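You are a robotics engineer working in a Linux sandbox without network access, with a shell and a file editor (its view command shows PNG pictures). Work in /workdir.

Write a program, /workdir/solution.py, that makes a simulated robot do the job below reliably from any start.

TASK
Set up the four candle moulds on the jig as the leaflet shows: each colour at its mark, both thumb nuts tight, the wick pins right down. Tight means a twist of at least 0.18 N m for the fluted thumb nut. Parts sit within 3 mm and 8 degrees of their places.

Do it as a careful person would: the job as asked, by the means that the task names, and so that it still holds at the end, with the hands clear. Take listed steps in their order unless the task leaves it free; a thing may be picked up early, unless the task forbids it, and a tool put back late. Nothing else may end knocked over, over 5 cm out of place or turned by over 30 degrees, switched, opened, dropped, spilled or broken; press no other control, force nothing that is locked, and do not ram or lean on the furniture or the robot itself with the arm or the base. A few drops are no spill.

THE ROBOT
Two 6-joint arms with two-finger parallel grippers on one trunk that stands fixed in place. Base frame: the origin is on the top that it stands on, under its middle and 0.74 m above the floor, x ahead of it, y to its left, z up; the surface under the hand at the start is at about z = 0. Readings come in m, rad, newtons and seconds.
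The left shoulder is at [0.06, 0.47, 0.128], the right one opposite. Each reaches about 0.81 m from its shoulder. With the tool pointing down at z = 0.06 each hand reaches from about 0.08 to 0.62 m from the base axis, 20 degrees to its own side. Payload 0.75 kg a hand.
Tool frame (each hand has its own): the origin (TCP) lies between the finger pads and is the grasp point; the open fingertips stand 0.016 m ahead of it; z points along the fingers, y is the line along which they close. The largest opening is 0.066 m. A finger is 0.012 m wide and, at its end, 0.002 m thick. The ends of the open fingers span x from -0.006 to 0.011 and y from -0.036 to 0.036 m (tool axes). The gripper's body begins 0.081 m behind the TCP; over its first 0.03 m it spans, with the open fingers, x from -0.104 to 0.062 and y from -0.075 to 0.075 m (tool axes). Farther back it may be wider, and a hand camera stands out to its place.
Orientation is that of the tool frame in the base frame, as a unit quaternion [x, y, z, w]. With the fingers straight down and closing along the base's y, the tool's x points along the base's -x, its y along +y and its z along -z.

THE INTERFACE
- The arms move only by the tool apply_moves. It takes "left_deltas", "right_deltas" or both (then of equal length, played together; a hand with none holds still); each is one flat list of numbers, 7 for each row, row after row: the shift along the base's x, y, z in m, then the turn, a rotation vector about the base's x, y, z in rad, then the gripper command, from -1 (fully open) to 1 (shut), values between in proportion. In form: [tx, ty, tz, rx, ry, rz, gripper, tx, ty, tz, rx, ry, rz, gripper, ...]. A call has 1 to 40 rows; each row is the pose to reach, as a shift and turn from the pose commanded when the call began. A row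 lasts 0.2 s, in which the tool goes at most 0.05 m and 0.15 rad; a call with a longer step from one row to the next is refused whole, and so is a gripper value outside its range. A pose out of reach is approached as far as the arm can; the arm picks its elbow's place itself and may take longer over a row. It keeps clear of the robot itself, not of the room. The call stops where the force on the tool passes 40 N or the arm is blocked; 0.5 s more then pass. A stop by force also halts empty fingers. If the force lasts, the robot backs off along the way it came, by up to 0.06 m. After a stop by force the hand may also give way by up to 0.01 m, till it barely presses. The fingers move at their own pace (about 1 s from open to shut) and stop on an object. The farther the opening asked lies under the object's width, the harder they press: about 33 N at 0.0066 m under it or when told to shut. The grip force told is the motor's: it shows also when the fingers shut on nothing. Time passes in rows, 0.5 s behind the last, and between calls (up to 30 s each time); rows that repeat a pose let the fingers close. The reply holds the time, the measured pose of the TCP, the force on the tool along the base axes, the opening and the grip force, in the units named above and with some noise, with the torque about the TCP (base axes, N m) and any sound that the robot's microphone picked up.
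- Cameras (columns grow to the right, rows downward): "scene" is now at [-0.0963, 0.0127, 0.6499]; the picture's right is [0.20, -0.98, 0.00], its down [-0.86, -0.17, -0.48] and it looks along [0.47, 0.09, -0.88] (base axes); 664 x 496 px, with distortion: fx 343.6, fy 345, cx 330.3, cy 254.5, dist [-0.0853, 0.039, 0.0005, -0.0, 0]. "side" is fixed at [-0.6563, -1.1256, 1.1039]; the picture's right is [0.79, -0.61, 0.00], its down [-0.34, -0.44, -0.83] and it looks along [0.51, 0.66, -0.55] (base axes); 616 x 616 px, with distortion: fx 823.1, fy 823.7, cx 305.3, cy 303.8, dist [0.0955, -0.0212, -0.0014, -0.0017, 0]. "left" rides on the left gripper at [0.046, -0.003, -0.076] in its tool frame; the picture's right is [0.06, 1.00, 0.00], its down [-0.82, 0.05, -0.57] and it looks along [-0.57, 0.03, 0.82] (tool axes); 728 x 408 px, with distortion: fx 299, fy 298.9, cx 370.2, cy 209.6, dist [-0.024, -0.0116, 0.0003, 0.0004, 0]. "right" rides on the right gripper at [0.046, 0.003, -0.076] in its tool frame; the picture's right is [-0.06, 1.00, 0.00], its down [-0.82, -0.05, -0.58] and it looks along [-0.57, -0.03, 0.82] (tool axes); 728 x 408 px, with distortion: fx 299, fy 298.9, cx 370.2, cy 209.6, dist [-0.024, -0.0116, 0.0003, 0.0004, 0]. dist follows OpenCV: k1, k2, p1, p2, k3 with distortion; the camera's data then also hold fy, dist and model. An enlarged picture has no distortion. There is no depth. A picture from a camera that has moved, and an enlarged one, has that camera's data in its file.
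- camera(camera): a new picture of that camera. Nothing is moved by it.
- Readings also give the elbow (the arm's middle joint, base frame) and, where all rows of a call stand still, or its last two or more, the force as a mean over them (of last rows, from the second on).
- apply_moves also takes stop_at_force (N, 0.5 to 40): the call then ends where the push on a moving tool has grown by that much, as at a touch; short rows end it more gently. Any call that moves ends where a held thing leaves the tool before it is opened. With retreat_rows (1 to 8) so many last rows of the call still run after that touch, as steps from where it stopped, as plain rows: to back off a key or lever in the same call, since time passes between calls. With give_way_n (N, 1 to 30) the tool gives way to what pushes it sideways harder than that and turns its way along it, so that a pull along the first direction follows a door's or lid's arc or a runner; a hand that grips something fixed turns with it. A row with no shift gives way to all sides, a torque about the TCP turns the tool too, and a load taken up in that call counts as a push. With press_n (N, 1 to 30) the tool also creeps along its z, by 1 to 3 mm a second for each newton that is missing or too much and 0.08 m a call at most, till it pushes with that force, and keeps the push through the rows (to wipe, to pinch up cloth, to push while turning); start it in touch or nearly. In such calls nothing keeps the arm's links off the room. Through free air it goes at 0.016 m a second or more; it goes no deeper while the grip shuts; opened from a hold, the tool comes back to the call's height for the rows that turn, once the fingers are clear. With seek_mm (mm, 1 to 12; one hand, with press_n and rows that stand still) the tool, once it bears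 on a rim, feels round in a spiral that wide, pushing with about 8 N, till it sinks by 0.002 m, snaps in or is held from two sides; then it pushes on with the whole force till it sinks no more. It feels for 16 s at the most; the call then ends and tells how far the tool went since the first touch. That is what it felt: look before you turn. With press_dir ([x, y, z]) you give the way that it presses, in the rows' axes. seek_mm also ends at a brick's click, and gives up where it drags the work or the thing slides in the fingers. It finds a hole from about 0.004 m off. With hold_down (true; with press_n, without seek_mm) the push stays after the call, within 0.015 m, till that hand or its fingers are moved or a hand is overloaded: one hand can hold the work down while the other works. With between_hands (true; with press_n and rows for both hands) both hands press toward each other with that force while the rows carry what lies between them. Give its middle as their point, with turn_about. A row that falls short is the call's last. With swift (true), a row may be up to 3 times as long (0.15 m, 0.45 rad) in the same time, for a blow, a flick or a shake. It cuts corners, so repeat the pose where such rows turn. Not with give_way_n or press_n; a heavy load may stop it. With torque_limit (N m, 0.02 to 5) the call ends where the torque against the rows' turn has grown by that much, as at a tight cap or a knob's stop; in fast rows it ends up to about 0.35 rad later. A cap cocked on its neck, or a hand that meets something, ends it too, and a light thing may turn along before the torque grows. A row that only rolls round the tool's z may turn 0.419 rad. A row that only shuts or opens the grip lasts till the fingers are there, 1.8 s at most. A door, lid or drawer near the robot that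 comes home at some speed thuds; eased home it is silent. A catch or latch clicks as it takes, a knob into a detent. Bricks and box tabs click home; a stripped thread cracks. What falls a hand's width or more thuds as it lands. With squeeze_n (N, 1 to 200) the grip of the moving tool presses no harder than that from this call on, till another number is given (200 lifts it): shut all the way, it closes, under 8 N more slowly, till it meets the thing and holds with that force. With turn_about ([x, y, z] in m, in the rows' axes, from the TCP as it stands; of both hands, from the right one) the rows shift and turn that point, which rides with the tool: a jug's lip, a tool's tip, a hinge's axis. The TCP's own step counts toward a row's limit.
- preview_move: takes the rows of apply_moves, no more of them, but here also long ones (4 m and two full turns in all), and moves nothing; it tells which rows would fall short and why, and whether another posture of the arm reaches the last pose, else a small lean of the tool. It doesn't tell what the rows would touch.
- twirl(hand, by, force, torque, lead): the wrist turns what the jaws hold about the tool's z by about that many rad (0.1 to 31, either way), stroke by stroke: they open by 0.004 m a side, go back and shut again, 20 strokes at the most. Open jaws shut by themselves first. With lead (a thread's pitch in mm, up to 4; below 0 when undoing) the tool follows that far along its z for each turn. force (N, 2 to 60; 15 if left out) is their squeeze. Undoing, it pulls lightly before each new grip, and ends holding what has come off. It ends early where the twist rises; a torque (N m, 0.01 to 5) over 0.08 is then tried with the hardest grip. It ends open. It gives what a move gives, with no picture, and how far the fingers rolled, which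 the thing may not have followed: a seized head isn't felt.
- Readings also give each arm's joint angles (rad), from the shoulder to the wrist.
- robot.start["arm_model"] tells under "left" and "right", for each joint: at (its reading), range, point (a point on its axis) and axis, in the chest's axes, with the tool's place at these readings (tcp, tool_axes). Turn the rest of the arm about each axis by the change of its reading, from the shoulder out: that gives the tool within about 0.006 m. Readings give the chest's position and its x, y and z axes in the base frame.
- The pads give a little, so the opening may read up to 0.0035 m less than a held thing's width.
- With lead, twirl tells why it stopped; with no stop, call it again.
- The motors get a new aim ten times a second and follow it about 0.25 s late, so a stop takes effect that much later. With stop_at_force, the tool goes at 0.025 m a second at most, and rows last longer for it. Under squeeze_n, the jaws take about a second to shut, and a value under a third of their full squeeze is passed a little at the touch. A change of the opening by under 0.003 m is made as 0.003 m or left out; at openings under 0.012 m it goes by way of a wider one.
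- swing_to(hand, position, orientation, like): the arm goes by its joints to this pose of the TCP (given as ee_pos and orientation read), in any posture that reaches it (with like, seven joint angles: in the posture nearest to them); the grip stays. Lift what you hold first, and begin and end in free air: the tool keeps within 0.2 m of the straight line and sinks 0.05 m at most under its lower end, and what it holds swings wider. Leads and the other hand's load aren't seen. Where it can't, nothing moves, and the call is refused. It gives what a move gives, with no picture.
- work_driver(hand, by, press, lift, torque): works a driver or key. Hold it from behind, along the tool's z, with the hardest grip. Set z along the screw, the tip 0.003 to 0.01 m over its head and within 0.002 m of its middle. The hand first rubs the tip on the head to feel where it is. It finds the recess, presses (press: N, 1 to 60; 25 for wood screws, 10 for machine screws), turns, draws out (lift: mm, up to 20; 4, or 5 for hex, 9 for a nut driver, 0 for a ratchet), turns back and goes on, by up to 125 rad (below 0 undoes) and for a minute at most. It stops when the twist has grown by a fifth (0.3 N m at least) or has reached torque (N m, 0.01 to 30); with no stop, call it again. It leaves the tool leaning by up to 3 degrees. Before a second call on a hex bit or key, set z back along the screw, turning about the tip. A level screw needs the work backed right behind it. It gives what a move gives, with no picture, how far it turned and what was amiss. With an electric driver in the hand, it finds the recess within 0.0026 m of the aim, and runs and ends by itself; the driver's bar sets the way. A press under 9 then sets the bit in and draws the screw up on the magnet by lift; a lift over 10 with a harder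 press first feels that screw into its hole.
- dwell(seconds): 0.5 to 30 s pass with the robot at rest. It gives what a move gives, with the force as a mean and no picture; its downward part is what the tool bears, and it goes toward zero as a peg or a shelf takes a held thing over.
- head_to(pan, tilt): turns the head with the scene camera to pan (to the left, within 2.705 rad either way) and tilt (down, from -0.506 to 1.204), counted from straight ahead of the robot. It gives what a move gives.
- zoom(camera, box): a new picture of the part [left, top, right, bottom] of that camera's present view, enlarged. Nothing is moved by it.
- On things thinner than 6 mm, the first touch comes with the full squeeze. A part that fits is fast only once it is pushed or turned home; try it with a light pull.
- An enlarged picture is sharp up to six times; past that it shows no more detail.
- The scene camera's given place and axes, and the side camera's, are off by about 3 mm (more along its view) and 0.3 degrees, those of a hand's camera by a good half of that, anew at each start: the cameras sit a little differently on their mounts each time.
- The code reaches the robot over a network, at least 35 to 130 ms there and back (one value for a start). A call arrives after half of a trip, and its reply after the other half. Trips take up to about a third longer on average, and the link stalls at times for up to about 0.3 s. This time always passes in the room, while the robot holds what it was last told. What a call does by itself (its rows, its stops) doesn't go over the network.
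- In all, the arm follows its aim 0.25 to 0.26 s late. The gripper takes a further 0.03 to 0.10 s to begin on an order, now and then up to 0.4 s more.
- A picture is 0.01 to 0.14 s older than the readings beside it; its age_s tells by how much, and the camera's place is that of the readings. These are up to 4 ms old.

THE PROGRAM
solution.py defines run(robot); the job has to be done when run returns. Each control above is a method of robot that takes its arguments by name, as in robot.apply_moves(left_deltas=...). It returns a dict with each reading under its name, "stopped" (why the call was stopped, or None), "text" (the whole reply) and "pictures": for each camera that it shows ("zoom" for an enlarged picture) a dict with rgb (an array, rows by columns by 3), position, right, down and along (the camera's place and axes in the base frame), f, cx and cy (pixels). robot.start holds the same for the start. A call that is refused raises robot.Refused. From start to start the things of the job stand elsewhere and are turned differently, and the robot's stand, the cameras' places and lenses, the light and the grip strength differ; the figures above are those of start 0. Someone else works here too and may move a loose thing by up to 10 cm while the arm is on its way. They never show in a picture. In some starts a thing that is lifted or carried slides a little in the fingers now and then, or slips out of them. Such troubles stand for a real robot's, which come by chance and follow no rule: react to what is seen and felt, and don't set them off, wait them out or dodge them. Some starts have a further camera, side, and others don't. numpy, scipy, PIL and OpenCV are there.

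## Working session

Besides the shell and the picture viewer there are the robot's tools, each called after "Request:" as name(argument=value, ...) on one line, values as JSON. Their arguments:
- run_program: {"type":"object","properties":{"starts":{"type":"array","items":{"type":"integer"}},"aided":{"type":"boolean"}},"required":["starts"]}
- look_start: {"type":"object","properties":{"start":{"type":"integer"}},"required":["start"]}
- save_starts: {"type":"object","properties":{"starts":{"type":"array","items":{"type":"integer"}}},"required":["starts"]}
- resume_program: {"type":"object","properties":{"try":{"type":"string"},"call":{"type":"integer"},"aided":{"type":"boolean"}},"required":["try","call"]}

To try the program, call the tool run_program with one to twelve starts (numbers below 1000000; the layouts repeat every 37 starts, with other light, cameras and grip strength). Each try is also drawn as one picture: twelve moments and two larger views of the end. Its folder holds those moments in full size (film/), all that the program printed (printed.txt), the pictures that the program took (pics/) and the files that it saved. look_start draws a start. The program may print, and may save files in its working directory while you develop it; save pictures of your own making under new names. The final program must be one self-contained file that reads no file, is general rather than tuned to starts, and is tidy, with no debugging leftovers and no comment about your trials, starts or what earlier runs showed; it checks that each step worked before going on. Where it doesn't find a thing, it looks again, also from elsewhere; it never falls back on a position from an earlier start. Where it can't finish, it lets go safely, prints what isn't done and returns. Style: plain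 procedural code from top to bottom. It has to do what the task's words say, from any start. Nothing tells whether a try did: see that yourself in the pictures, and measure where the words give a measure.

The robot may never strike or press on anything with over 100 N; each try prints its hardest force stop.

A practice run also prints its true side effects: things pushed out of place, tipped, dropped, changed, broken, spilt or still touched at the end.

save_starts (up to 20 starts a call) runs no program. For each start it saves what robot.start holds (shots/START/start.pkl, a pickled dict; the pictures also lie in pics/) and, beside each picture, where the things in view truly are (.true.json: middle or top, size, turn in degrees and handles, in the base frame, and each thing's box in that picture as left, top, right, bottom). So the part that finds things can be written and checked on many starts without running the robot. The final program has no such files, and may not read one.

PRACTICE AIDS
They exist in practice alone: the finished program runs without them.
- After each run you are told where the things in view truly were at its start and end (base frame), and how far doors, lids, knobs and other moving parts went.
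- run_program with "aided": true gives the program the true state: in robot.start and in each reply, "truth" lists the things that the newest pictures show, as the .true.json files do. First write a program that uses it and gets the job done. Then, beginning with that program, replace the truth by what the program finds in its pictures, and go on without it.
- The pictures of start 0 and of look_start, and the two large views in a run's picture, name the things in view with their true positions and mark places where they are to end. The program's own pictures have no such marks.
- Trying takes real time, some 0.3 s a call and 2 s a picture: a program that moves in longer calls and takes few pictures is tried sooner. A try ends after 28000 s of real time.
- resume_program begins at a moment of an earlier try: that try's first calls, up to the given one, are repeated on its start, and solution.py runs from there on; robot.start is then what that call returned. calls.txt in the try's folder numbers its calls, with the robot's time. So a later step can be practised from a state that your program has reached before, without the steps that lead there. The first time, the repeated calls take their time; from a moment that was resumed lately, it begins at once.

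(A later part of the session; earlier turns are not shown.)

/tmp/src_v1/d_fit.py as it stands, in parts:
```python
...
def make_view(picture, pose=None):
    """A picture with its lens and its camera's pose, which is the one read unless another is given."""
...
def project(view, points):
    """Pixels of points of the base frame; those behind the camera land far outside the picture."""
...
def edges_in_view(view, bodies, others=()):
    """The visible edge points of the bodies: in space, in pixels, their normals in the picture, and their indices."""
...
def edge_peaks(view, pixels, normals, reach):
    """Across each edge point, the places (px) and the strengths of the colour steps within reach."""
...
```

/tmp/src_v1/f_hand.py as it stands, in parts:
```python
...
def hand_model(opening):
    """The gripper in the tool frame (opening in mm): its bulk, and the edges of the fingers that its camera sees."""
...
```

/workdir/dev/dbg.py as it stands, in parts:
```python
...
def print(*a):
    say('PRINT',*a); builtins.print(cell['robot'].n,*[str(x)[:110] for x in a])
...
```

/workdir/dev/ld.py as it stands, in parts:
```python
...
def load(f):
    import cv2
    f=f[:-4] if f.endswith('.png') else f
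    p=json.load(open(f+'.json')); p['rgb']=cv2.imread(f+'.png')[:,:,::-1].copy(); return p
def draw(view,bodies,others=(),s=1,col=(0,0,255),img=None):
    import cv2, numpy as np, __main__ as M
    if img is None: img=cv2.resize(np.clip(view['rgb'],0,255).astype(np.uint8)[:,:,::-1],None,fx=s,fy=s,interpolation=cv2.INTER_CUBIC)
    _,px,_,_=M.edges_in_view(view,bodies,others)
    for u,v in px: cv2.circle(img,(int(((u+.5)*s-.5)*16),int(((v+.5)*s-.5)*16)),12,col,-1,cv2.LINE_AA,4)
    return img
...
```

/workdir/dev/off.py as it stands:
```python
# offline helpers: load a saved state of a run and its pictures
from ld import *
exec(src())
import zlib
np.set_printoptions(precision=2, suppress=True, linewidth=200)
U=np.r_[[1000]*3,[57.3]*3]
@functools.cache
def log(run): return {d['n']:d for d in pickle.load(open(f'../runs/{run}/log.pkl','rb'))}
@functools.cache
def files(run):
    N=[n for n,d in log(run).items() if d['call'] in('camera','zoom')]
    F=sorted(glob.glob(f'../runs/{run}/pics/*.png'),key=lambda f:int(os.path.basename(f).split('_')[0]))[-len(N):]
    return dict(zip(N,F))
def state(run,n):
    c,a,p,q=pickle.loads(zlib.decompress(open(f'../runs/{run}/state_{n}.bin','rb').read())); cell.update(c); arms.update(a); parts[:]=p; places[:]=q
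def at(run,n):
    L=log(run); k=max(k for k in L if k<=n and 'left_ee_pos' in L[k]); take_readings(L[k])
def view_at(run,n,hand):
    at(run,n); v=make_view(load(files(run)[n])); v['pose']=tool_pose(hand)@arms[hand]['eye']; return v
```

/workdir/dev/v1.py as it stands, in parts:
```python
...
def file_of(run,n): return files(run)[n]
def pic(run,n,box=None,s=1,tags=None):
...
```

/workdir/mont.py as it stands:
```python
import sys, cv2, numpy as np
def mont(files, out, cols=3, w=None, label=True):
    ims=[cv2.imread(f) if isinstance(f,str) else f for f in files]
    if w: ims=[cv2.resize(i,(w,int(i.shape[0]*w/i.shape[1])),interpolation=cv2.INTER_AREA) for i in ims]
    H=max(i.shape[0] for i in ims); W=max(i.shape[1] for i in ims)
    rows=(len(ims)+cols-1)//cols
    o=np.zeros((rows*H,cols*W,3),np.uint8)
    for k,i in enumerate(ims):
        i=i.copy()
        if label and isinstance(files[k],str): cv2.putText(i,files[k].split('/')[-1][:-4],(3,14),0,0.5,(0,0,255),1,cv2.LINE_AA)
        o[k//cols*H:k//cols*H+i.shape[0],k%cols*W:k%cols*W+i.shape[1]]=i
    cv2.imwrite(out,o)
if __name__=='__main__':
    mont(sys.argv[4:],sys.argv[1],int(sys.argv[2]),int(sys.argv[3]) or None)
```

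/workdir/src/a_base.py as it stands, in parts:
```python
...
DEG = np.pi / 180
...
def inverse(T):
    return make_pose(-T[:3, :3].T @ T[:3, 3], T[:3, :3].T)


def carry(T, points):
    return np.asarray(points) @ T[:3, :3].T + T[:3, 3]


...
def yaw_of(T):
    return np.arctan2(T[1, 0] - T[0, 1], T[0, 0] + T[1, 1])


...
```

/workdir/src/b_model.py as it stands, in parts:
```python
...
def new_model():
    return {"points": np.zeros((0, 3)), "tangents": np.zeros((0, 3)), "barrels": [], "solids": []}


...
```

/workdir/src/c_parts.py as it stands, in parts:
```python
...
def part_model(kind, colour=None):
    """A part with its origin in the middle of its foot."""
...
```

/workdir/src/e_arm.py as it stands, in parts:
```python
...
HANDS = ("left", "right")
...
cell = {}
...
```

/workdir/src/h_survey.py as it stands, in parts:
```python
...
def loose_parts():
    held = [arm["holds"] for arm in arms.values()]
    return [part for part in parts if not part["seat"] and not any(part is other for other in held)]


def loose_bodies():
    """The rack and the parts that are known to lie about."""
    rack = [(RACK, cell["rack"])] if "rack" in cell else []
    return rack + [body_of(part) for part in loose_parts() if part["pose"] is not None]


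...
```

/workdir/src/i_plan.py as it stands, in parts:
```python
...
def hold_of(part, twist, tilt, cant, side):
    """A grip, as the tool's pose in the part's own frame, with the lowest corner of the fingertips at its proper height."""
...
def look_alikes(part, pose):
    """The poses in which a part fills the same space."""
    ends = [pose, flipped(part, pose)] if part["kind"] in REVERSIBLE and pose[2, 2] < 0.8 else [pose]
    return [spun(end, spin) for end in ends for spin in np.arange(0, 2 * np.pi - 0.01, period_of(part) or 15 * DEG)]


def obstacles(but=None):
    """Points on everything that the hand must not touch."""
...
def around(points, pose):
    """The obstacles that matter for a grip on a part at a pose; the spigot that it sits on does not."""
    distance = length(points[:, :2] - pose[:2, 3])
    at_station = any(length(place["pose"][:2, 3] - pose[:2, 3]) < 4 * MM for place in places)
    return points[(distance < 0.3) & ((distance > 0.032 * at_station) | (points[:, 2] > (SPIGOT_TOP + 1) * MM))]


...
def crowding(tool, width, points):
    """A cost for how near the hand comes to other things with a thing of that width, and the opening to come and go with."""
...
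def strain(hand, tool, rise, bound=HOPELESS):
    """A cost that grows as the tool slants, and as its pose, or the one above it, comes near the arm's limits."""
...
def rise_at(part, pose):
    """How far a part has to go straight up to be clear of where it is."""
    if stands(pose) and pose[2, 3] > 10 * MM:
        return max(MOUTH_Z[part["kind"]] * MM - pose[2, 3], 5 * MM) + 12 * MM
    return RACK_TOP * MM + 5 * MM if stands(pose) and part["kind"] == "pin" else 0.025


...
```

View /workdir/pics/a.png

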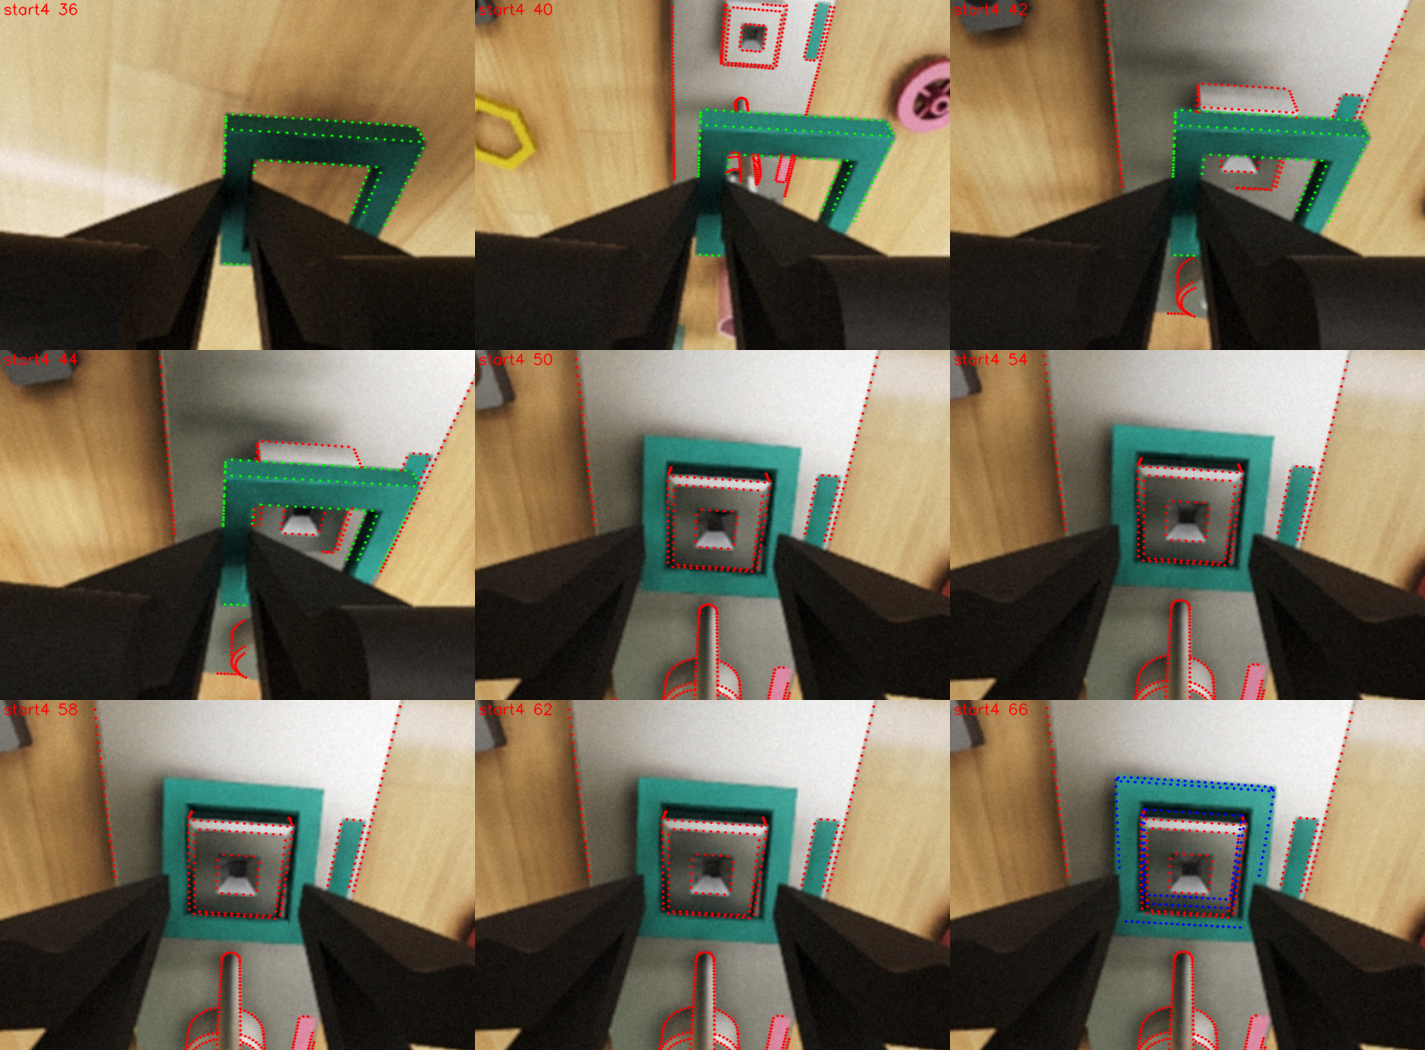

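```bash
cd /workdir/dev; cat > q1.py <<'E'
import re,glob,sys
for f in sorted(glob.glob('../runs/016_*/out.txt')):
    L=open(f).read().split('=====')[1:]
    for b in L:
        h=b.split('\n')[0].split()
        if h[1]!='seal' or h[3]=='table': continue
        feet=[[float(x) for x in m.split()] for m in re.findall(r'foot \[([^\]]*)\]',b)]
        ax=[[float(x) for x in m.split()] for m in re.findall(r'axis \[([^\]]*)\]',b)]
        ch=re.findall(r'change \[([^\]]*)\]',b)
        en=re.findall(r'off \[([^\]]*)\] F \[([^\]]*)\].*\n.*enter (\w+)',b)
        pr=[l for l in b.split('\n') if 'glide' in l and re.search(r'w (3[5-9]|4\d)',l)]
        po=[float(re.search(r'off \[([^\]]*)\]',l).group(1).split()[2]) for l in pr]
        if feet: print(f[12:-8],h[0][:4],h[5][0],'t',h[8],'z0 %.1f'%(feet[0][2]-float(ch[0].split()[2])),[round(x[2],1) for x in feet],'x %.1f'%feet[-1][0],'ax %.0f %.0f'%tuple(ax[-1][:2]),[([round(float(x),1) for x in e[0].split()[:3]],e[2][0]) for e in en],round(max(po+[0])))
E
python3 q1.py
```

```text
start0 teal r t 16.00 z0 20.5 [22.8, 23.1, 23.4, 23.6] x 2.6 ax -16 -1 [([0.7, 0.4, 1.3], 'T')] 5
start0 yell l t 8.00 z0 18.6 [18.7, 19.1, 19.1, 19.1, 19.0] x 2.1 ax -7 0 [([1.7, 0.0, 0.9], 'F'), ([-0.3, 0.2, 0.6], 'T')] 5
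start10 pink l t -0.00 z0 17.8 [17.6, 17.5, 17.8, 17.8] x 3.8 ax 2 2 [([-0.1, -0.0, 1.0], 'T')] 5
start10 yell l t 8.00 z0 18.5 [19.1, 21.9, 21.9, 22.0] x 2.4 ax -9 -1 [([0.7, 0.4, -0.4], 'T')] 5
start10 purp l t -0.00 z0 17.9 [18.6, 18.6, 18.7, 18.9] x 2.1 ax 2 -1 [([0.1, 0.0, -0.4], 'T')] 5
start10 teal l t -0.00 z0 18.7 [21.2, 25.5, 25.7, 25.5] x 1.2 ax -0 4 [([1.3, -0.0, 0.5], 'T')] 5
start11 teal r t 16.00 z0 20.6 [23.0, 23.3, 23.8, 24.0] x 3.4 ax -16 -1 [([0.6, -0.3, -1.1], 'T')] 5
start11 yell l t 8.00 z0 19.1 [18.9, 19.1, 19.1, 19.0] x 1.3 ax -8 -0 [([0.8, -0.0, 0.5], 'T')] 6
start11 purp r t -0.00 z0 18.3 [18.6, 18.7, 18.7, 18.6] x 1.7 ax 1 -1 [([-0.5, 0.3, -0.1], 'T')] 5
start11 pink l t -0.00 z0 18.5 [18.1, 18.2, 18.1, 17.6] x 3.6 ax 0 3 [([-0.2, -0.6, 1.4], 'T')] 17
start12 teal r t 16.00 z0 19.4 [21.8, 21.8, 21.6, 21.6] x 1.3 ax -14 -0 [([-0.3, -0.7, -0.6], 'T')] 6
start12 yell r t -0.00 z0 18.8 [18.9, 19.3, 22.8, 23.0] x 2.1 ax 1 1 [([0.7, -0.2, -0.3], 'T')] 6
start12 purp r t -0.00 z0 18.0 [18.3, 18.5, 18.4, 18.1] x 1.4 ax 1 -2 [([-0.3, -0.2, 1.0], 'T')] 5
start12 pink l t -0.00 z0 17.2 [17.1, 17.3, 17.1, 17.3] x 3.5 ax 2 2 [([-0.4, -0.8, 1.8], 'T')] 5
start13 teal l t -0.00 z0 17.8 [19.7] x 0.1 ax 2 1 [] 0
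start14 teal r t 16.00 z0 20.7 [23.2, 25.8, 25.9, 25.9] x 3.5 ax -18 2 [([0.1, 0.4, -1.1], 'T')] 4
start14 yell l t 8.00 z0 20.1 [20.0, 20.2, 20.2, 20.2] x 2.5 ax -8 0 [([0.7, 0.3, -1.6], 'T')] 5
start14 purp r t -0.00 z0 18.2 [17.9, 22.0, 22.0, 21.8] x 2.0 ax -1 0 [([0.1, 0.4, -0.8], 'T')] 4
start14 pink l t -0.00 z0 17.2 [16.7, 16.3, 16.5, 16.4, 16.2, 16.4, 16.5] x 3.6 ax 1 1 [([0.5, -0.2, 2.7], 'F'), ([0.4, -0.6, 2.9], 'F'), ([0.5, 1.1, 2.6], 'F'), ([-0.2, 0.9, 1.6], 'T')] 14
start16 teal r t 16.00 z0 21.5 [24.2, 23.8, 23.8, 23.8] x 1.5 ax -14 0 [([0.8, -0.4, -0.1], 'T')] 5
start16 yell l t 8.00 z0 19.8 [19.6, 19.7, 19.7, 19.8] x 1.7 ax -8 -0 [([0.2, -0.3, -0.4], 'T')] 5
start16 pink l t -0.00 z0 18.9 [18.4, 18.7, 18.6, 18.6] x 3.9 ax -0 2 [([1.2, -0.7, 0.3], 'T')] 6
start16 purp l t 8.00 z0 18.9 [19.1, 19.0, 19.0, 19.1] x 2.8 ax -7 2 [([-0.7, -0.2, -0.8], 'T')] 5
start18 teal r t -0.00 z0 18.0 [20.1, 20.2, 20.4, 20.9] x -0.3 ax 1 -2 [([-0.7, -0.4, 0.1], 'T')] 6
start18 yell l t 8.00 z0 19.4 [19.5, 19.6, 19.6, 19.6] x 2.0 ax -8 -0 [([0.6, 0.8, -0.4], 'T')] 5
start18 pink l t -0.00 z0 19.0 [19.3, 19.1, 19.3, 19.2] x 2.9 ax 0 2 [([0.2, -1.2, -0.1], 'T')] 9
start18 purp r t -0.00 z0 17.8 [17.9, 18.3, 18.4, 17.5] x 1.6 ax 1 -3 [([0.1, 0.1, -0.3], 'T')] 5
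start2 pink r t 8.00 z0 19.7 [19.7, 20.0, 20.2, 20.3] x 4.0 ax -5 -0 [([-0.1, -0.3, -0.8], 'T')] 5
start2 teal r t -0.00 z0 18.2 [20.3, 20.1, 20.1, 19.9] x 0.6 ax 2 2 [([0.0, -0.1, -0.5], 'T')] 6
start2 purp r t -0.00 z0 17.9 [18.2, 18.4, 18.2, 18.3] x 1.6 ax 1 -0 [([0.9, 0.1, 0.3], 'T')] 6
start2 yell l t 24.00 z0 20.3 [20.5, 24.1, 24.4, 24.4] x 4.7 ax -26 -1 [([-0.8, 0.3, -0.0], 'T')] 6
start3 pink l t 16.00 z0 19.4 [18.8, 18.7, 18.6, 18.6] x 5.1 ax -15 1 [([-0.1, -0.2, 0.8], 'T')] 16
start3 teal r t 16.00 z0 19.6 [22.2, 25.6, 25.4, 24.8] x 2.6 ax -16 1 [([-0.2, -0.3, 0.1], 'T')] 5
start3 yell l t 16.00 z0 19.0 [19.6, 19.9, 19.9, 19.9] x 3.4 ax -16 -1 [([0.6, -0.0, -0.1], 'T')] 5
start3 purp r t -0.00 z0 17.4 [17.7, 18.0, 17.8, 17.9] x 1.7 ax 1 -1 [([0.0, 0.0, 0.3], 'T')] 5
start4 teal l t 16.00 z0 20.8 [23.5, 27.4, 27.4, 27.2] x 2.6 ax -16 1 [([-0.0, -1.1, 1.0], 'T')] 20
start6 pink l t -0.00 z0 19.0 [19.2, 19.5, 19.3, 19.4] x 3.3 ax -0 2 [([0.4, 0.2, -0.2], 'T')] 6
start6 teal l t 16.00 z0 19.6 [21.9, 22.1, 21.7, 21.7] x 0.6 ax -14 0 [([-0.1, -0.3, -0.2], 'T')] 5
start6 yell l t 8.00 z0 19.2 [19.5, 20.1, 20.0, 20.1] x 1.0 ax -8 -0 [([0.7, 0.2, -0.4], 'T')] 6
start6 purp l t -0.00 z0 18.0 [18.8, 18.9, 18.7, 18.8] x 1.3 ax 1 -1 [([-0.1, -0.4, -0.5], 'T')] 5
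```

```bash
cd /workdir/dev; python3 - <<'E'
import json,glob
for s in (1,3):
    f=glob.glob(f'../shots/{s}/pics/*scene*.true.json')[0]
    d=json.load(open(f))
    for t in (d if isinstance(d,list) else d.get('things',d)):
        print({k:v for k,v in t.items() if k!='box'})
    break
E
cat ld.py mos.py tr.py; ls ../shots
```

```text
{'name': 'round mould seal', 'centre': [0.517, -0.282, 0.004], 'size': [0.053, 0.053, 0.008], 'yaw': -128.0, 'tilt': 0, 'foot_top_z': [0.0, 0.008]}
{'name': 'round mould tube', 'centre': [0.389, 0.366, 0.035], 'size': [0.044, 0.044, 0.07], 'yaw': -16.0, 'tilt': 0, 'foot_top_z': [0.0, 0.07]}
{'name': 'round centring cap', 'centre': [0.498, -0.017, 0.012], 'size': [0.047, 0.047, 0.023], 'yaw': -85.0, 'tilt': 0, 'foot_top_z': [0.0, 0.023]}
{'name': 'wick pin', 'centre': [0.426, -0.251, 0.058], 'size': [0.018, 0.018, 0.108], 'yaw': -90.0, 'tilt': 2, 'foot_top_z': [0.004, 0.113]}
{'name': 'square mould seal', 'centre': [0.395, -0.494, 0.004], 'size': [0.048, 0.048, 0.008], 'yaw': -173.0, 'tilt': 0, 'foot_top_z': [0.0, 0.008]}
{'name': 'square mould tube', 'centre': [0.123, 0.147, 0.035], 'size': [0.039, 0.039, 0.07], 'yaw': -132.0, 'tilt': 0, 'foot_top_z': [0.0, 0.07]}
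{'name': 'square centring cap', 'centre': [0.514, 0.26, 0.012], 'size': [0.042, 0.042, 0.023], 'yaw': -93.0, 'tilt': 0, 'foot_top_z': [0.0, 0.023]}
{'name': 'wick pin', 'centre': [0.426, -0.291, 0.058], 'size': [0.018, 0.018, 0.108], 'yaw': -90.0, 'tilt': 2, 'foot_top_z': [0.004, 0.113]}
{'name': 'hexagonal mould seal', 'centre': [0.41, 0.461, 0.004], 'size': [0.052, 0.06, 0.008], 'yaw': 109.0, 'tilt': 0, 'foot_top_z': [0.0, 0.008]}
{'name': 'hexagonal mould tube', 'centre': [0.118, -0.043, 0.035], 'size': [0.043, 0.049, 0.07], 'yaw': 11.0, 'tilt': 0, 'foot_top_z': [0.0, 0.07]}
{'name': 'hexagonal centring cap', 'centre': [0.196, -0.21, 0.012], 'size': [0.046, 0.053, 0.023], 'yaw': -100.0, 'tilt': 0, 'foot_top_z': [0.0, 0.023]}
{'name': 'wick pin', 'centre': [0.426, -0.331, 0.058], 'size': [0.018, 0.018, 0.108], 'yaw': -90.0, 'tilt': 2, 'foot_top_z': [0.004, 0.113]}
{'name': 'octagonal mould seal', 'centre': [0.427, 0.278, 0.004], 'size': [0.053, 0.053, 0.008], 'yaw': 119.0, 'tilt': 0, 'foot_top_z': [0.0, 0.008]}
{'name': 'octagonal mould tube', 'centre': [0.409, 0.141, 0.035], 'size': [0.044, 0.044, 0.07], 'yaw': -54.0, 'tilt': 0, 'foot_top_z': [0.0, 0.07]}
{'name': 'octagonal centring cap', 'centre': [0.493, -0.126, 0.012], 'size': [0.047, 0.047, 0.023], 'yaw': -4.0, 'tilt': 0, 'foot_top_z': [0.0, 0.023]}
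{'name': 'wick pin', 'centre': [0.426, -0.371, 0.058], 'size': [0.018, 0.018, 0.108], 'yaw': -90.0, 'tilt': 2, 'foot_top_z': [0.004, 0.113]}
import sys, json, glob, pickle, os
def src(*names):
    return ''.join(open(f).read() for f in sorted(glob.glob('/workdir/src/*.py')) if not names or os.path.basename(f)[0] in names)
def load(f):
    import cv2
    f=f[:-4] if f.endswith('.png') else f
    p=json.load(open(f+'.json')); p['rgb']=cv2.imread(f+'.png')[:,:,::-1].copy(); return p
def draw(view,bodies,others=(),s=1,col=(0,0,255),img=None):
    import cv2, numpy as np, __main__ as M
    if img is None: img=cv2.resize(np.clip(view['rgb'],0,255).astype(np.uint8)[:,:,::-1],None,fx=s,fy=s,interpolation=cv2.INTER_CUBIC)
    _,px,_,_=M.edges_in_view(view,bodies,others)
    for u,v in px: cv2.circle(img,(int(((u+.5)*s-.5)*16),int(((v+.5)*s-.5)*16)),12,col,-1,cv2.LINE_AA,4)
    return img
sys.path.insert(0,'/workdir')
from mont import mont
from ld import *
import numpy as np, cv2
def mosaic(s):
    fs=sorted(glob.glob(f'/workdir/runs/006_start{s}/pics/*zoom.png')); P=[load(f) for f in fs]; f=np.mean([p['f'] for p in P]); 
    W,H=2900,1800; cx,cy=1450,900; out=np.zeros((H,W,3),np.uint8)
    for p in P:
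        k=f/p['f']; M=np.array([[k,0,cx-k*p['cx']],[0,k,cy-k*p['cy']]]); w=cv2.warpAffine(p['rgb'],M,(W,H)); m=cv2.warpAffine(np.ones(p['rgb'].shape[:2],np.float32),M,(W,H))>.99; out[m]=w[m]
    return dict(P[0],rgb=out,f=f,cx=cx,cy=cy),P
if __name__=='__main__':
    m,P=mosaic(13); print([(p['f'],p['cx'],p['cy']) for p in P])
    mont([m['rgb'][:,:,::-1],mosaic(10)[0]['rgb'][:,:,::-1]],'../pics/a.png',1,1450)
import pickle, numpy as np
COL={'round':'pink','square':'teal','hexagonal':'yellow','octagonal':'purple'}
def truth(T):
    T=T['things'] if isinstance(T,dict) else T; out=[]
    for t in T:
        w=t['name'].split(); kind=w[-1]; out.append((kind,COL.get(w[0]),t))
    return out
def truth_of(s): return truth(pickle.load(open(f'/workdir/shots/{s}/start.pkl','rb')).get('truth') or __import__('json').load(open(f'/workdir/shots/{s}/pics/000_scene.true.json')))
0
1
10
11
12
13
14
15
16
17
18
19
2
3
4
5
6
7
8
9
```

```bash
cd /workdir/dev; cat > q2.py <<'E'
import re,glob,sys,collections,numpy as np
R=collections.defaultdict(list)
for f in sorted(glob.glob('../runs/016_*/out.txt')):
    L=open(f).read().split('\n')
    for a,b in zip(L,L[1:]):
        if ' sits ' in b and 'measure' in a:
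            m=re.search(r'measure \w+ ([a-z ]+) ([\d.]+)/.*part \[([^\]]*)\] (\S+) (\S+)',a)
            R[m.group(1)].append((float(m.group(2)),float(m.group(3).split()[2]),float(m.group(5)),b.split()[-1]=='True',f[12:-8],a.split()[0]))
for k,v in R.items(): print(k,'share',[x[0] for x in v],'\n    z',[round(x[1],1) for x in v],[x[4:] for x in v if not x[3]])
E
python3 q2.py
```

```text
teal seal share [0.94, 0.96, 0.86, 0.98, 0.99, 0.89, 0.93, 0.91, 0.97, 0.47, 0.89] 
    z [16.5, 16.4, 15.8, 16.1, 16.4, 16.3, 16.3, 16.1, 15.9, 16.0, 15.9] [('start4', '66')]
yellow seal share [0.89, 0.89, 0.88, 0.92, 0.97, 0.92, 0.9, 0.98, 0.96, 0.83] 
    z [16.0, 16.5, 16.5, 16.7, 16.5, 16.1, 16.1, 16.0, 16.4, 16.1] []
pink seal share [0.84, 0.84, 0.73, 0.86, 0.81, 0.89, 0.87, 0.88, 0.85] 
    z [16.6, 16.7, 16.8, 17.0, 16.8, 16.8, 16.1, 16.9, 16.4] []
purple seal share [0.87, 0.81, 0.87, 0.93, 0.82, 0.84, 0.89, 0.85, 0.85] 
    z [16.4, 15.9, 15.7, 16.5, 16.2, 15.9, 16.1, 16.1, 15.7] []
pink tube share [0.88, 0.89, 0.86, 0.86, 0.85, 0.77, 0.79, 0.87, 0.84] 
    z [25.4, 25.6, 24.6, 25.1, 25.2, 24.4, 24.6, 25.8, 25.6] []
teal tube share [0.93, 0.92, 0.89, 0.89, 0.86, 0.89, 0.82, 0.88, 0.91] 
    z [24.3, 24.9, 24.4, 24.3, 24.4, 24.2, 24.0, 24.1, 24.8] []
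yellow tube share [0.89, 0.82, 0.9, 0.91, 0.88, 0.87, 0.94, 0.89, 0.89] 
    z [24.3, 24.7, 24.1, 24.2, 24.8, 24.3, 24.4, 24.4, 24.9] []
purple tube share [0.8, 0.88, 0.8, 0.9, 0.87, 0.77, 0.79, 0.84] 
    z [24.6, 23.7, 24.6, 24.5, 23.8, 23.9, 24.2, 24.6] []
pink cap share [0.93, 0.92, 0.87, 0.92, 0.93, 0.84, 0.92, 0.92] 
    z [88.2, 87.5, 88.4, 87.3, 87.7, 87.4, 87.8, 87.4] []
teal cap share [0.91, 0.93, 0.9, 0.95, 0.95, 0.88, 0.9, 0.91] 
    z [87.6, 87.7, 87.7, 87.2, 87.4, 86.6, 87.4, 87.5] []
yellow cap share [0.93, 0.85, 0.87, 0.84, 0.85, 0.84, 0.82, 0.84] 
    z [87.9, 87.7, 87.2, 87.1, 87.2, 87.1, 87.6, 86.6] []
purple cap share [0.91, 0.91, 0.92, 0.92, 0.88, 0.89, 0.91, 0.87] 
    z [86.9, 87.7, 88.0, 86.6, 87.2, 87.3, 87.4, 87.5] []
bar share [0.92, 0.93, 0.89, 0.93, 0.97, 0.96, 0.91, 0.95, 0.95, 0.94, 0.95, 0.94, 0.97] 
    z [101.3, 101.7, 101.8, 101.5, 101.7, 101.4, 102.1, 101.4, 101.2, 101.5, 101.1, 101.7, 101.4] []
nut share [0.81, 0.74, 0.71, 0.85, 0.73, 0.82, 0.73, 0.73] 
    z [111.7, 110.0, 111.7, 110.7, 111.2, 111.9, 110.5, 111.1] []
pin share [0.6, 0.79] 
    z [22.0, 20.8] [('start16', '778')]
```

```bash
cd /workdir/dev; cat > q3.py <<'E'
from v1 import *
ims=[]
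for run,col in (('016_start2','teal'),('016_start18','teal'),('016_start2','purple'),('016_start10','pink')):
    f=[f for f in pickle.load(open(f'../runs/{run}/fits.pkl','rb')) if f['tag']=='held' and f['bodies'][0][0]==('seal',col)][1]
    ims.append(pic(run,f['n'],(260,40,560,240),2.3,['held']))
mont(ims,'../pics/a.png',2)
E
python3 q3.py && echo ok
```

```text
ok
```

View /workdir/pics/a.png

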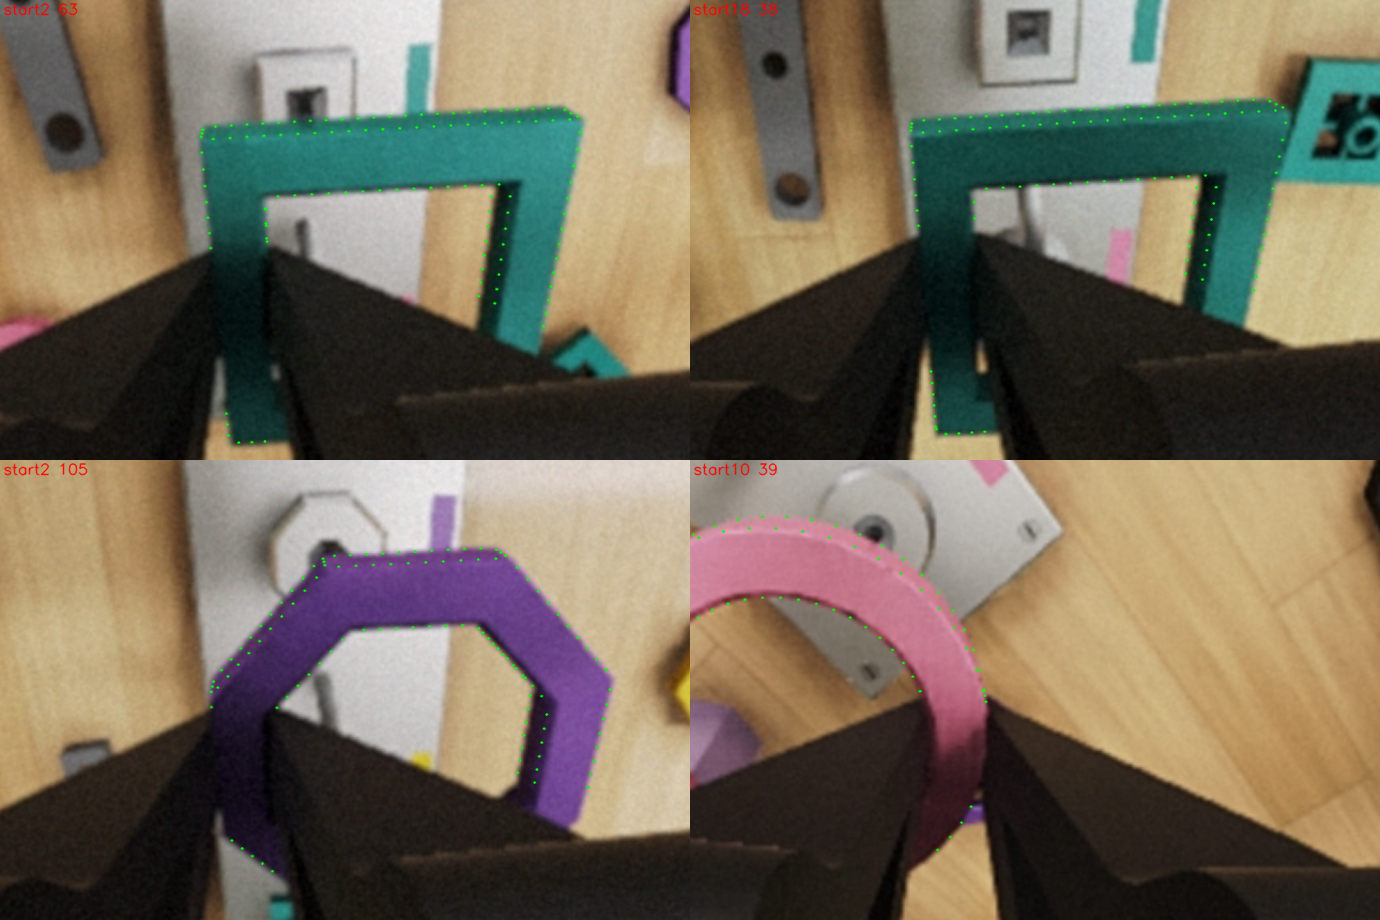

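```bash
cd /workdir/dev; cat > q4.py <<'E'
from v1 import *
np.set_printoptions(precision=1,suppress=True,linewidth=200)
def resid(v,model,T,O):
    pts,px,nm,idx=edges_in_view(v,[(model,T)],O); place,st=edge_peaks(v,px,nm,4)
    k=(st*np.exp(-0.5*(place/2.5)**2)).argmax(1); d=place[np.arange(len(k)),k]; ok=st[np.arange(len(k)),k]>0.4
    loc=carry(inverse(T),pts); out=(loc*[1,1,0]); 
    tan=model['tangents'][np.minimum(idx,len(model['tangents'])-1)]; n=np.cross(tan,[0,0,1.]); n*=np.sign((n*out).sum(1))[:,None]
    rate=((project(v,pts+1e-4*n@T[:3,:3].T)-px)*nm).sum(1)/0.1
    rad=(n*out).sum(1)*1000; nt=n@T[:3,:3].T
    G={}
    for i in np.flatnonzero(ok&(np.abs(rate)>0.8)&(np.abs(tan[:,2])<.1)):
        G.setdefault((round(np.degrees(np.arctan2(nt[i,1],nt[i,0]))/45)*45,'out' if rad[i]>22 else 'in','top' if loc[i,2]>0.004 else 'bot'),[]).append(d[i]/rate[i])
    return {k:round(float(np.median(x)),1) for k,x in sorted(G.items()) if len(x)>3}
for run in ('016_start2','016_start18','016_start6'):
  for col in ('teal','purple','yellow'):
    f=[f for f in pickle.load(open(f'../runs/{run}/fits.pkl','rb')) if f['tag']=='held' and f['bodies'][0][0]==('seal',col)][1]
    v=make_view(load(file_of(run,f['n'])),f['pose']); T=f['bodies'][0][1]; O=[(hand_model(round(f['width']*1000)),np.eye(4))]
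    print(run,col,'w %.1f'%(f['width']*1000),T[:3,3]*1000,' '.join('%d%s%s:%.1f'%(*k,x) for k,x in resid(v,part_model('seal',col),T,O).items()))
E
python3 q4.py
```

```text
016_start2 teal w 6.4 [ 0.5 19.7 20.1] -90outtop:-0.1 0intop:-0.1 0outbot:0.0 0outtop:-0.0 90inbot:0.5 90intop:1.0 90outtop:-0.1
016_start2 purple w 6.7 [ 1.3 22.7 18.4] -135outtop:0.1 -45intop:0.1 -45outbot:-0.0 -45outtop:-0.6 0intop:0.0 0outbot:-0.1 0outtop:0.0 45inbot:0.1 45intop:0.2 45outtop:-0.1 90inbot:0.4 90intop:0.4 90outtop:-0.1
016_start2 yellow w 6.6 [  4.7 -22.1  24.1] -90inbot:0.8 -90intop:-0.4 -90outtop:0.1 -45intop:0.4 -45outbot:-0.0 -45outtop:-0.2 45intop:0.8 45outbot:-0.0 45outtop:-0.4 135outtop:-0.2
016_start18 teal w 6.6 [-0.4 20.  20.2] -90outtop:-0.0 0intop:-0.0 0outbot:0.0 0outtop:-0.5 90inbot:0.4 90intop:-0.2 90outtop:-0.1 180outtop:0.3
016_start18 purple w 7.3 [  1.5 -22.6  17.9] -90inbot:0.4 -90intop:1.1 -90outtop:-0.1 -45inbot:-0.0 -45intop:0.0 -45outtop:0.1 0intop:0.1 0outbot:-0.0 0outtop:-0.2 45intop:0.3 45outbot:0.0 45outtop:-0.1 135outtop:0.1
016_start18 yellow w 6.8 [  1.9 -22.1  19.6] -90inbot:0.6 -90intop:-0.2 -90outtop:0.1 -45intop:0.2 -45outbot:-0.1 -45outtop:-0.0 45intop:0.4 45outbot:-0.0 45outtop:-0.3 135outtop:0.0
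016_start6 teal w 6.5 [ 0.5 20.3 22.1] -180outtop:0.1 -90outtop:0.0 0intop:0.1 0outbot:-0.0 0outtop:-0.5 90inbot:0.5 90intop:0.4 90outtop:-0.1
016_start6 purple w 6.7 [ 1.2 22.9 18.9] -135outtop:0.1 -45intop:0.1 -45outbot:-0.0 -45outtop:-0.4 0intop:0.1 0outbot:-0.0 0outtop:0.0 45inbot:0.3 45intop:-0.1 45outtop:-0.0 90inbot:0.5 90intop:0.4 90outtop:-0.1
016_start6 yellow w 6.7 [  0.9 -22.2  20.1] -90inbot:0.7 -90intop:-0.2 -90outtop:0.1 -45intop:0.2 -45outbot:-0.1 -45outtop:-0.0 45intop:0.4 45outbot:-0.1 45outtop:-0.1 90outtop:0.1 135outtop:-0.0
```

```bash
cd /workdir/dev; grep -h -e '=====.*bar' -e TROUBLE ../runs/016_start6/out.txt ../runs/016_start10/out.txt | cut -c1-170 | awk '!s[$3 $4 $5 $6 $7 $8 $9]++'; ls ../runs/016_start6/state* ../runs/016_start10/state* | sed 's/.*state_//' | sort -n | tr '\n' ' '; cat > q5.py <<'E'
from off import *
run,n=sys.argv[1],int(sys.argv[2]); state(run,n)
pl=[p for p in places if p['part'] is None][0]; p=[p for p in loose_parts() if p['kind']=='bar'][0]
print(pl['name'],pl['pose'][:3,3],cell['jig'][:3,3],yaw_of(cell['jig'])/DEG,p['pose'][:3,3],yaw_of(p['pose'])/DEG)
pts=obstacles(but=p)
for h in HANDS:
  for t in (0,16,-16,24,-24,32,-32,40,-40,48,-48):
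    hold=hold_of(p,0,t*DEG,0,0); o=[]
    for pose in (p['pose'],pl['pose']):
      o.append([(round(float(strain(h,q@hold,rise_at(p,pose))),1),round(float(crowding(q@hold,.02,around(pts,pose))[0]),1)) for q in look_alikes(p,pose)])
    print(h,t,o)
E
```

```text
396   521 ===== bar -> left bar left 0.21 tilt -0.00 cant 0.00 head -65.53 32.00 at [474.64 270.81   0.  ] to [288.26 283.1  101.  ]
419   554 TROUBLE Trouble('no hand gets at a bar')
141   210 TROUBLE Trouble('the teal seal is not where it was')
412   518 ===== bar -> left bar left 0.27 tilt -0.00 cant 0.00 head -87.32 32.00 at [453.91 175.14   0.  ] to [290.36 287.05 101.  ]
17.bin 17.bin 50.bin 53.bin 78.bin 80.bin 105.bin 106.bin 134.bin 141.bin 146.bin 154.bin 168.bin 194.bin 197.bin 220.bin 222.bin 246.bin 256.bin 268.bin 278.bin 301.bin 304.bin 327.bin 339.bin 350.bin 357.bin 377.bin 396.bin 412.bin 419.bin 431.bin 435.bin 442.bin 447.bin 453.bin 458.bin 464.bin 469.bin 475.bin 480.bin 486.bin 491.bin 497.bin 502.bin 508.bin 513.bin 519.bin 524.bin 530.bin 535.bin 541.bin 546.bin 552.bin 557.bin 563.bin 568.bin 574.bin 579.bin 585.bin 590.bin 
```

```bash
cd /workdir/dev; ls ../runs/016_start6/state* | sed 's/.*state_//' | sort -n | tr '\n' ' '; echo; python3 q5.py 016_start6 419; grep -n "bar" ../runs/016_start10/out.txt | tail -3 | cut -c1-200; python3 q5.py 016_start10 435
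```

```text
17.bin 50.bin 78.bin 105.bin 146.bin 168.bin 194.bin 220.bin 256.bin 278.bin 301.bin 339.bin 357.bin 396.bin 419.bin 431.bin 442.bin 453.bin 464.bin 475.bin 486.bin 497.bin 508.bin 519.bin 530.bin 541.bin 552.bin 563.bin 574.bin 585.bin 
right bar [0.29 0.12 0.1 ] [0.29 0.2  0.  ] -0.1955470139907911 [0.58 0.01 0.  ] 89.35142968081901
left 0 [[(1000.0, 61.2), (1000.0, 48.5)], [(0.3, 0.0), (0.1, 0.0)]]
left 16 [[(1000.0, 56.0), (1000.0, 55.9)], [(1.1, 0.0), (0.9, 0.0)]]
left -16 [[(1000.0, 75.5), (1000.0, 56.0)], [(1.1, 0.0), (0.9, 0.0)]]
left 24 [[(1000.0, 54.8), (1000.0, 74.7)], [(2.0, 0.0), (1.9, 0.0)]]
left -24 [[(1000.0, 82.2), (1000.0, 54.8)], [(2.0, 0.0), (1.9, 0.0)]]
left 32 [[(1000.0, 53.1), (1000.0, 81.7)], [(3.8, 0.0), (3.3, 0.0)]]
left -32 [[(1000.0, 89.5), (1000.0, 46.4)], [(3.4, 0.0), (3.8, 0.0)]]
left 40 [[(1000.0, 47.2), (1000.0, 89.0)], [(1000.0, 0.0), (5.0, 0.1)]]
left -40 [[(1000.0, 96.5), (1000.0, 35.8)], [(5.1, 19.4), (1000.0, 0.0)]]
left 48 [[(1000.0, 32.6), (1000.0, 92.6)], [(1000.0, 0.4), (7.2, 0.7)]]
left -48 [[(1000.0, 97.6), (1000.0, 35.8)], [(7.2, 71.0), (1000.0, 0.3)]]
right 0 [[(1000.0, 61.2), (1000.0, 48.5)], [(1000.0, 0.0), (1000.0, 0.0)]]
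right 16 [[(1000.0, 56.0), (1000.0, 55.9)], [(1000.0, 0.0), (1000.0, 0.0)]]
right -16 [[(1000.0, 75.5), (1000.0, 56.0)], [(1000.0, 0.0), (1000.0, 0.0)]]
right 24 [[(1000.0, 54.8), (1000.0, 74.7)], [(7.3, 0.0), (1000.0, 0.0)]]
right -24 [[(1000.0, 82.2), (1000.0, 54.8)], [(1000.0, 0.0), (6.8, 0.0)]]
right 32 [[(1000.0, 53.1), (1000.0, 81.7)], [(4.1, 0.0), (1000.0, 0.0)]]
right -32 [[(1000.0, 89.5), (1000.0, 46.4)], [(1000.0, 0.0), (4.1, 0.0)]]
right 40 [[(1000.0, 47.2), (1000.0, 89.0)], [(4.7, 0.0), (1000.0, 0.1)]]
right -40 [[(1000.0, 96.5), (1000.0, 35.8)], [(1000.0, 19.4), (4.8, 0.0)]]
right 48 [[(1000.0, 32.6), (1000.0, 92.6)], [(6.7, 0.4), (1000.0, 0.7)]]
right -48 [[(1000.0, 97.6), (1000.0, 35.8)], [(1000.0, 71.0), (6.9, 0.3)]]
509:590   669 PRINT Trouble: no hand gets at a bar.
510:590   669 TROUBLE Trouble('no hand gets at a bar')
511:590   669 PRINT Not done: right bar, left nut, right nut, pink pin, teal pin, yellow pin, purple pin.
right bar [0.29 0.12 0.1 ] [0.29 0.2  0.  ] -0.01762734365469078 [0.59 0.33 0.  ] 90.47666976383023
left 0 [[(1.2, 82.7), (1.2, 78.6)], [(0.3, 0.0), (0.1, 0.0)]]
left 16 [[(3.8, 78.8), (1.4, 88.9)], [(1.0, 0.0), (1.0, 0.0)]]
left -16 [[(1.4, 88.7), (4.0, 79.8)], [(1.2, 0.0), (0.8, 0.0)]]
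left 24 [[(6.5, 79.4), (2.3, 88.7)], [(2.0, 0.0), (2.0, 0.0)]]
left -24 [[(2.2, 94.4), (6.8, 92.3)], [(2.1, 0.0), (1.8, 0.0)]]
left 32 [[(1000.0, 86.5), (3.5, 89.7)], [(3.8, 0.0), (3.3, 0.0)]]
left -32 [[(3.4, 95.4), (1000.0, 97.0)], [(3.4, 0.0), (3.7, 0.0)]]
left 40 [[(1000.0, 97.0), (5.1, 94.4)], [(1000.0, 0.0), (5.1, 0.1)]]
left -40 [[(5.0, 95.6), (1000.0, 96.6)], [(5.2, 19.4), (1000.0, 0.0)]]
left 48 [[(1000.0, 97.0), (7.0, 95.6)], [(1000.0, 0.4), (7.2, 0.7)]]
left -48 [[(6.9, 93.6), (1000.0, 96.4)], [(7.2, 71.0), (1000.0, 0.3)]]
right 0 [[(1000.0, 82.7), (1000.0, 78.6)], [(1000.0, 0.0), (1000.0, 0.0)]]
right 16 [[(1000.0, 78.8), (1000.0, 88.9)], [(1000.0, 0.0), (1000.0, 0.0)]]
right -16 [[(1000.0, 88.7), (1000.0, 79.8)], [(1000.0, 0.0), (1000.0, 0.0)]]
right 24 [[(1000.0, 79.4), (1000.0, 88.7)], [(7.3, 0.0), (1000.0, 0.0)]]
right -24 [[(1000.0, 94.4), (1000.0, 92.3)], [(1000.0, 0.0), (6.7, 0.0)]]
right 32 [[(1000.0, 86.5), (1000.0, 89.7)], [(4.1, 0.0), (1000.0, 0.0)]]
right -32 [[(1000.0, 95.4), (1000.0, 97.0)], [(1000.0, 0.0), (4.1, 0.0)]]
right 40 [[(1000.0, 97.0), (1000.0, 94.4)], [(4.7, 0.0), (1000.0, 0.1)]]
right -40 [[(1000.0, 95.6), (1000.0, 96.6)], [(1000.0, 19.4), (4.8, 0.0)]]
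right 48 [[(1000.0, 97.0), (1000.0, 95.6)], [(6.8, 0.4), (1000.0, 0.7)]]
right -48 [[(1000.0, 93.6), (1000.0, 96.4)], [(1000.0, 71.0), (6.9, 0.3)]]
```

```bash
cd /workdir/dev; ls ../runs/016_start6/pano*.jpg ../runs/016_start10/pano*.jpg | sed 's/.*pano_//' | tr '\n' ' '; cat >> off.py <<'E'
def pano(run,n):
    v=pickle.load(open(f'../runs/{run}/pano_{n}.pkl','rb')); v['rgb']=cv2.imread(f'../runs/{run}/pano_{n}.jpg')[:,:,::-1].astype(np.float32); v['cache']={}; return v
def numbers(run,pre): return sorted(int(f.split('_')[-1].split('.')[0]) for f in glob.glob(f'../runs/{run}/{pre}_*') if not f.endswith('.pkl'))
E
cat > q6.py <<'E'
from off import *
ims=[]
for a in sys.argv[1:]:
    run,n=a.split(':'); n=int(n); state(run,n); v=pano(run,max(k for k in numbers(run,'pano') if k<=n))
    ims.append(draw(v,loose_bodies())[250:1400])
mont(ims,'../pics/a.png',1,1500)
E
python3 q6.py 016_start6:419 016_start10:435 && echo ok
```

```text
154.jpg 17.jpg 197.jpg 304.jpg 412.jpg 447.jpg 458.jpg 469.jpg 480.jpg 491.jpg 502.jpg 513.jpg 524.jpg 535.jpg 546.jpg 557.jpg 568.jpg 579.jpg 590.jpg 146.jpg 17.jpg 256.jpg 396.jpg 431.jpg 442.jpg 453.jpg 464.jpg 475.jpg 486.jpg 497.jpg 508.jpg 519.jpg 530.jpg 541.jpg 552.jpg 563.jpg 574.jpg 585.jpg ok
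```

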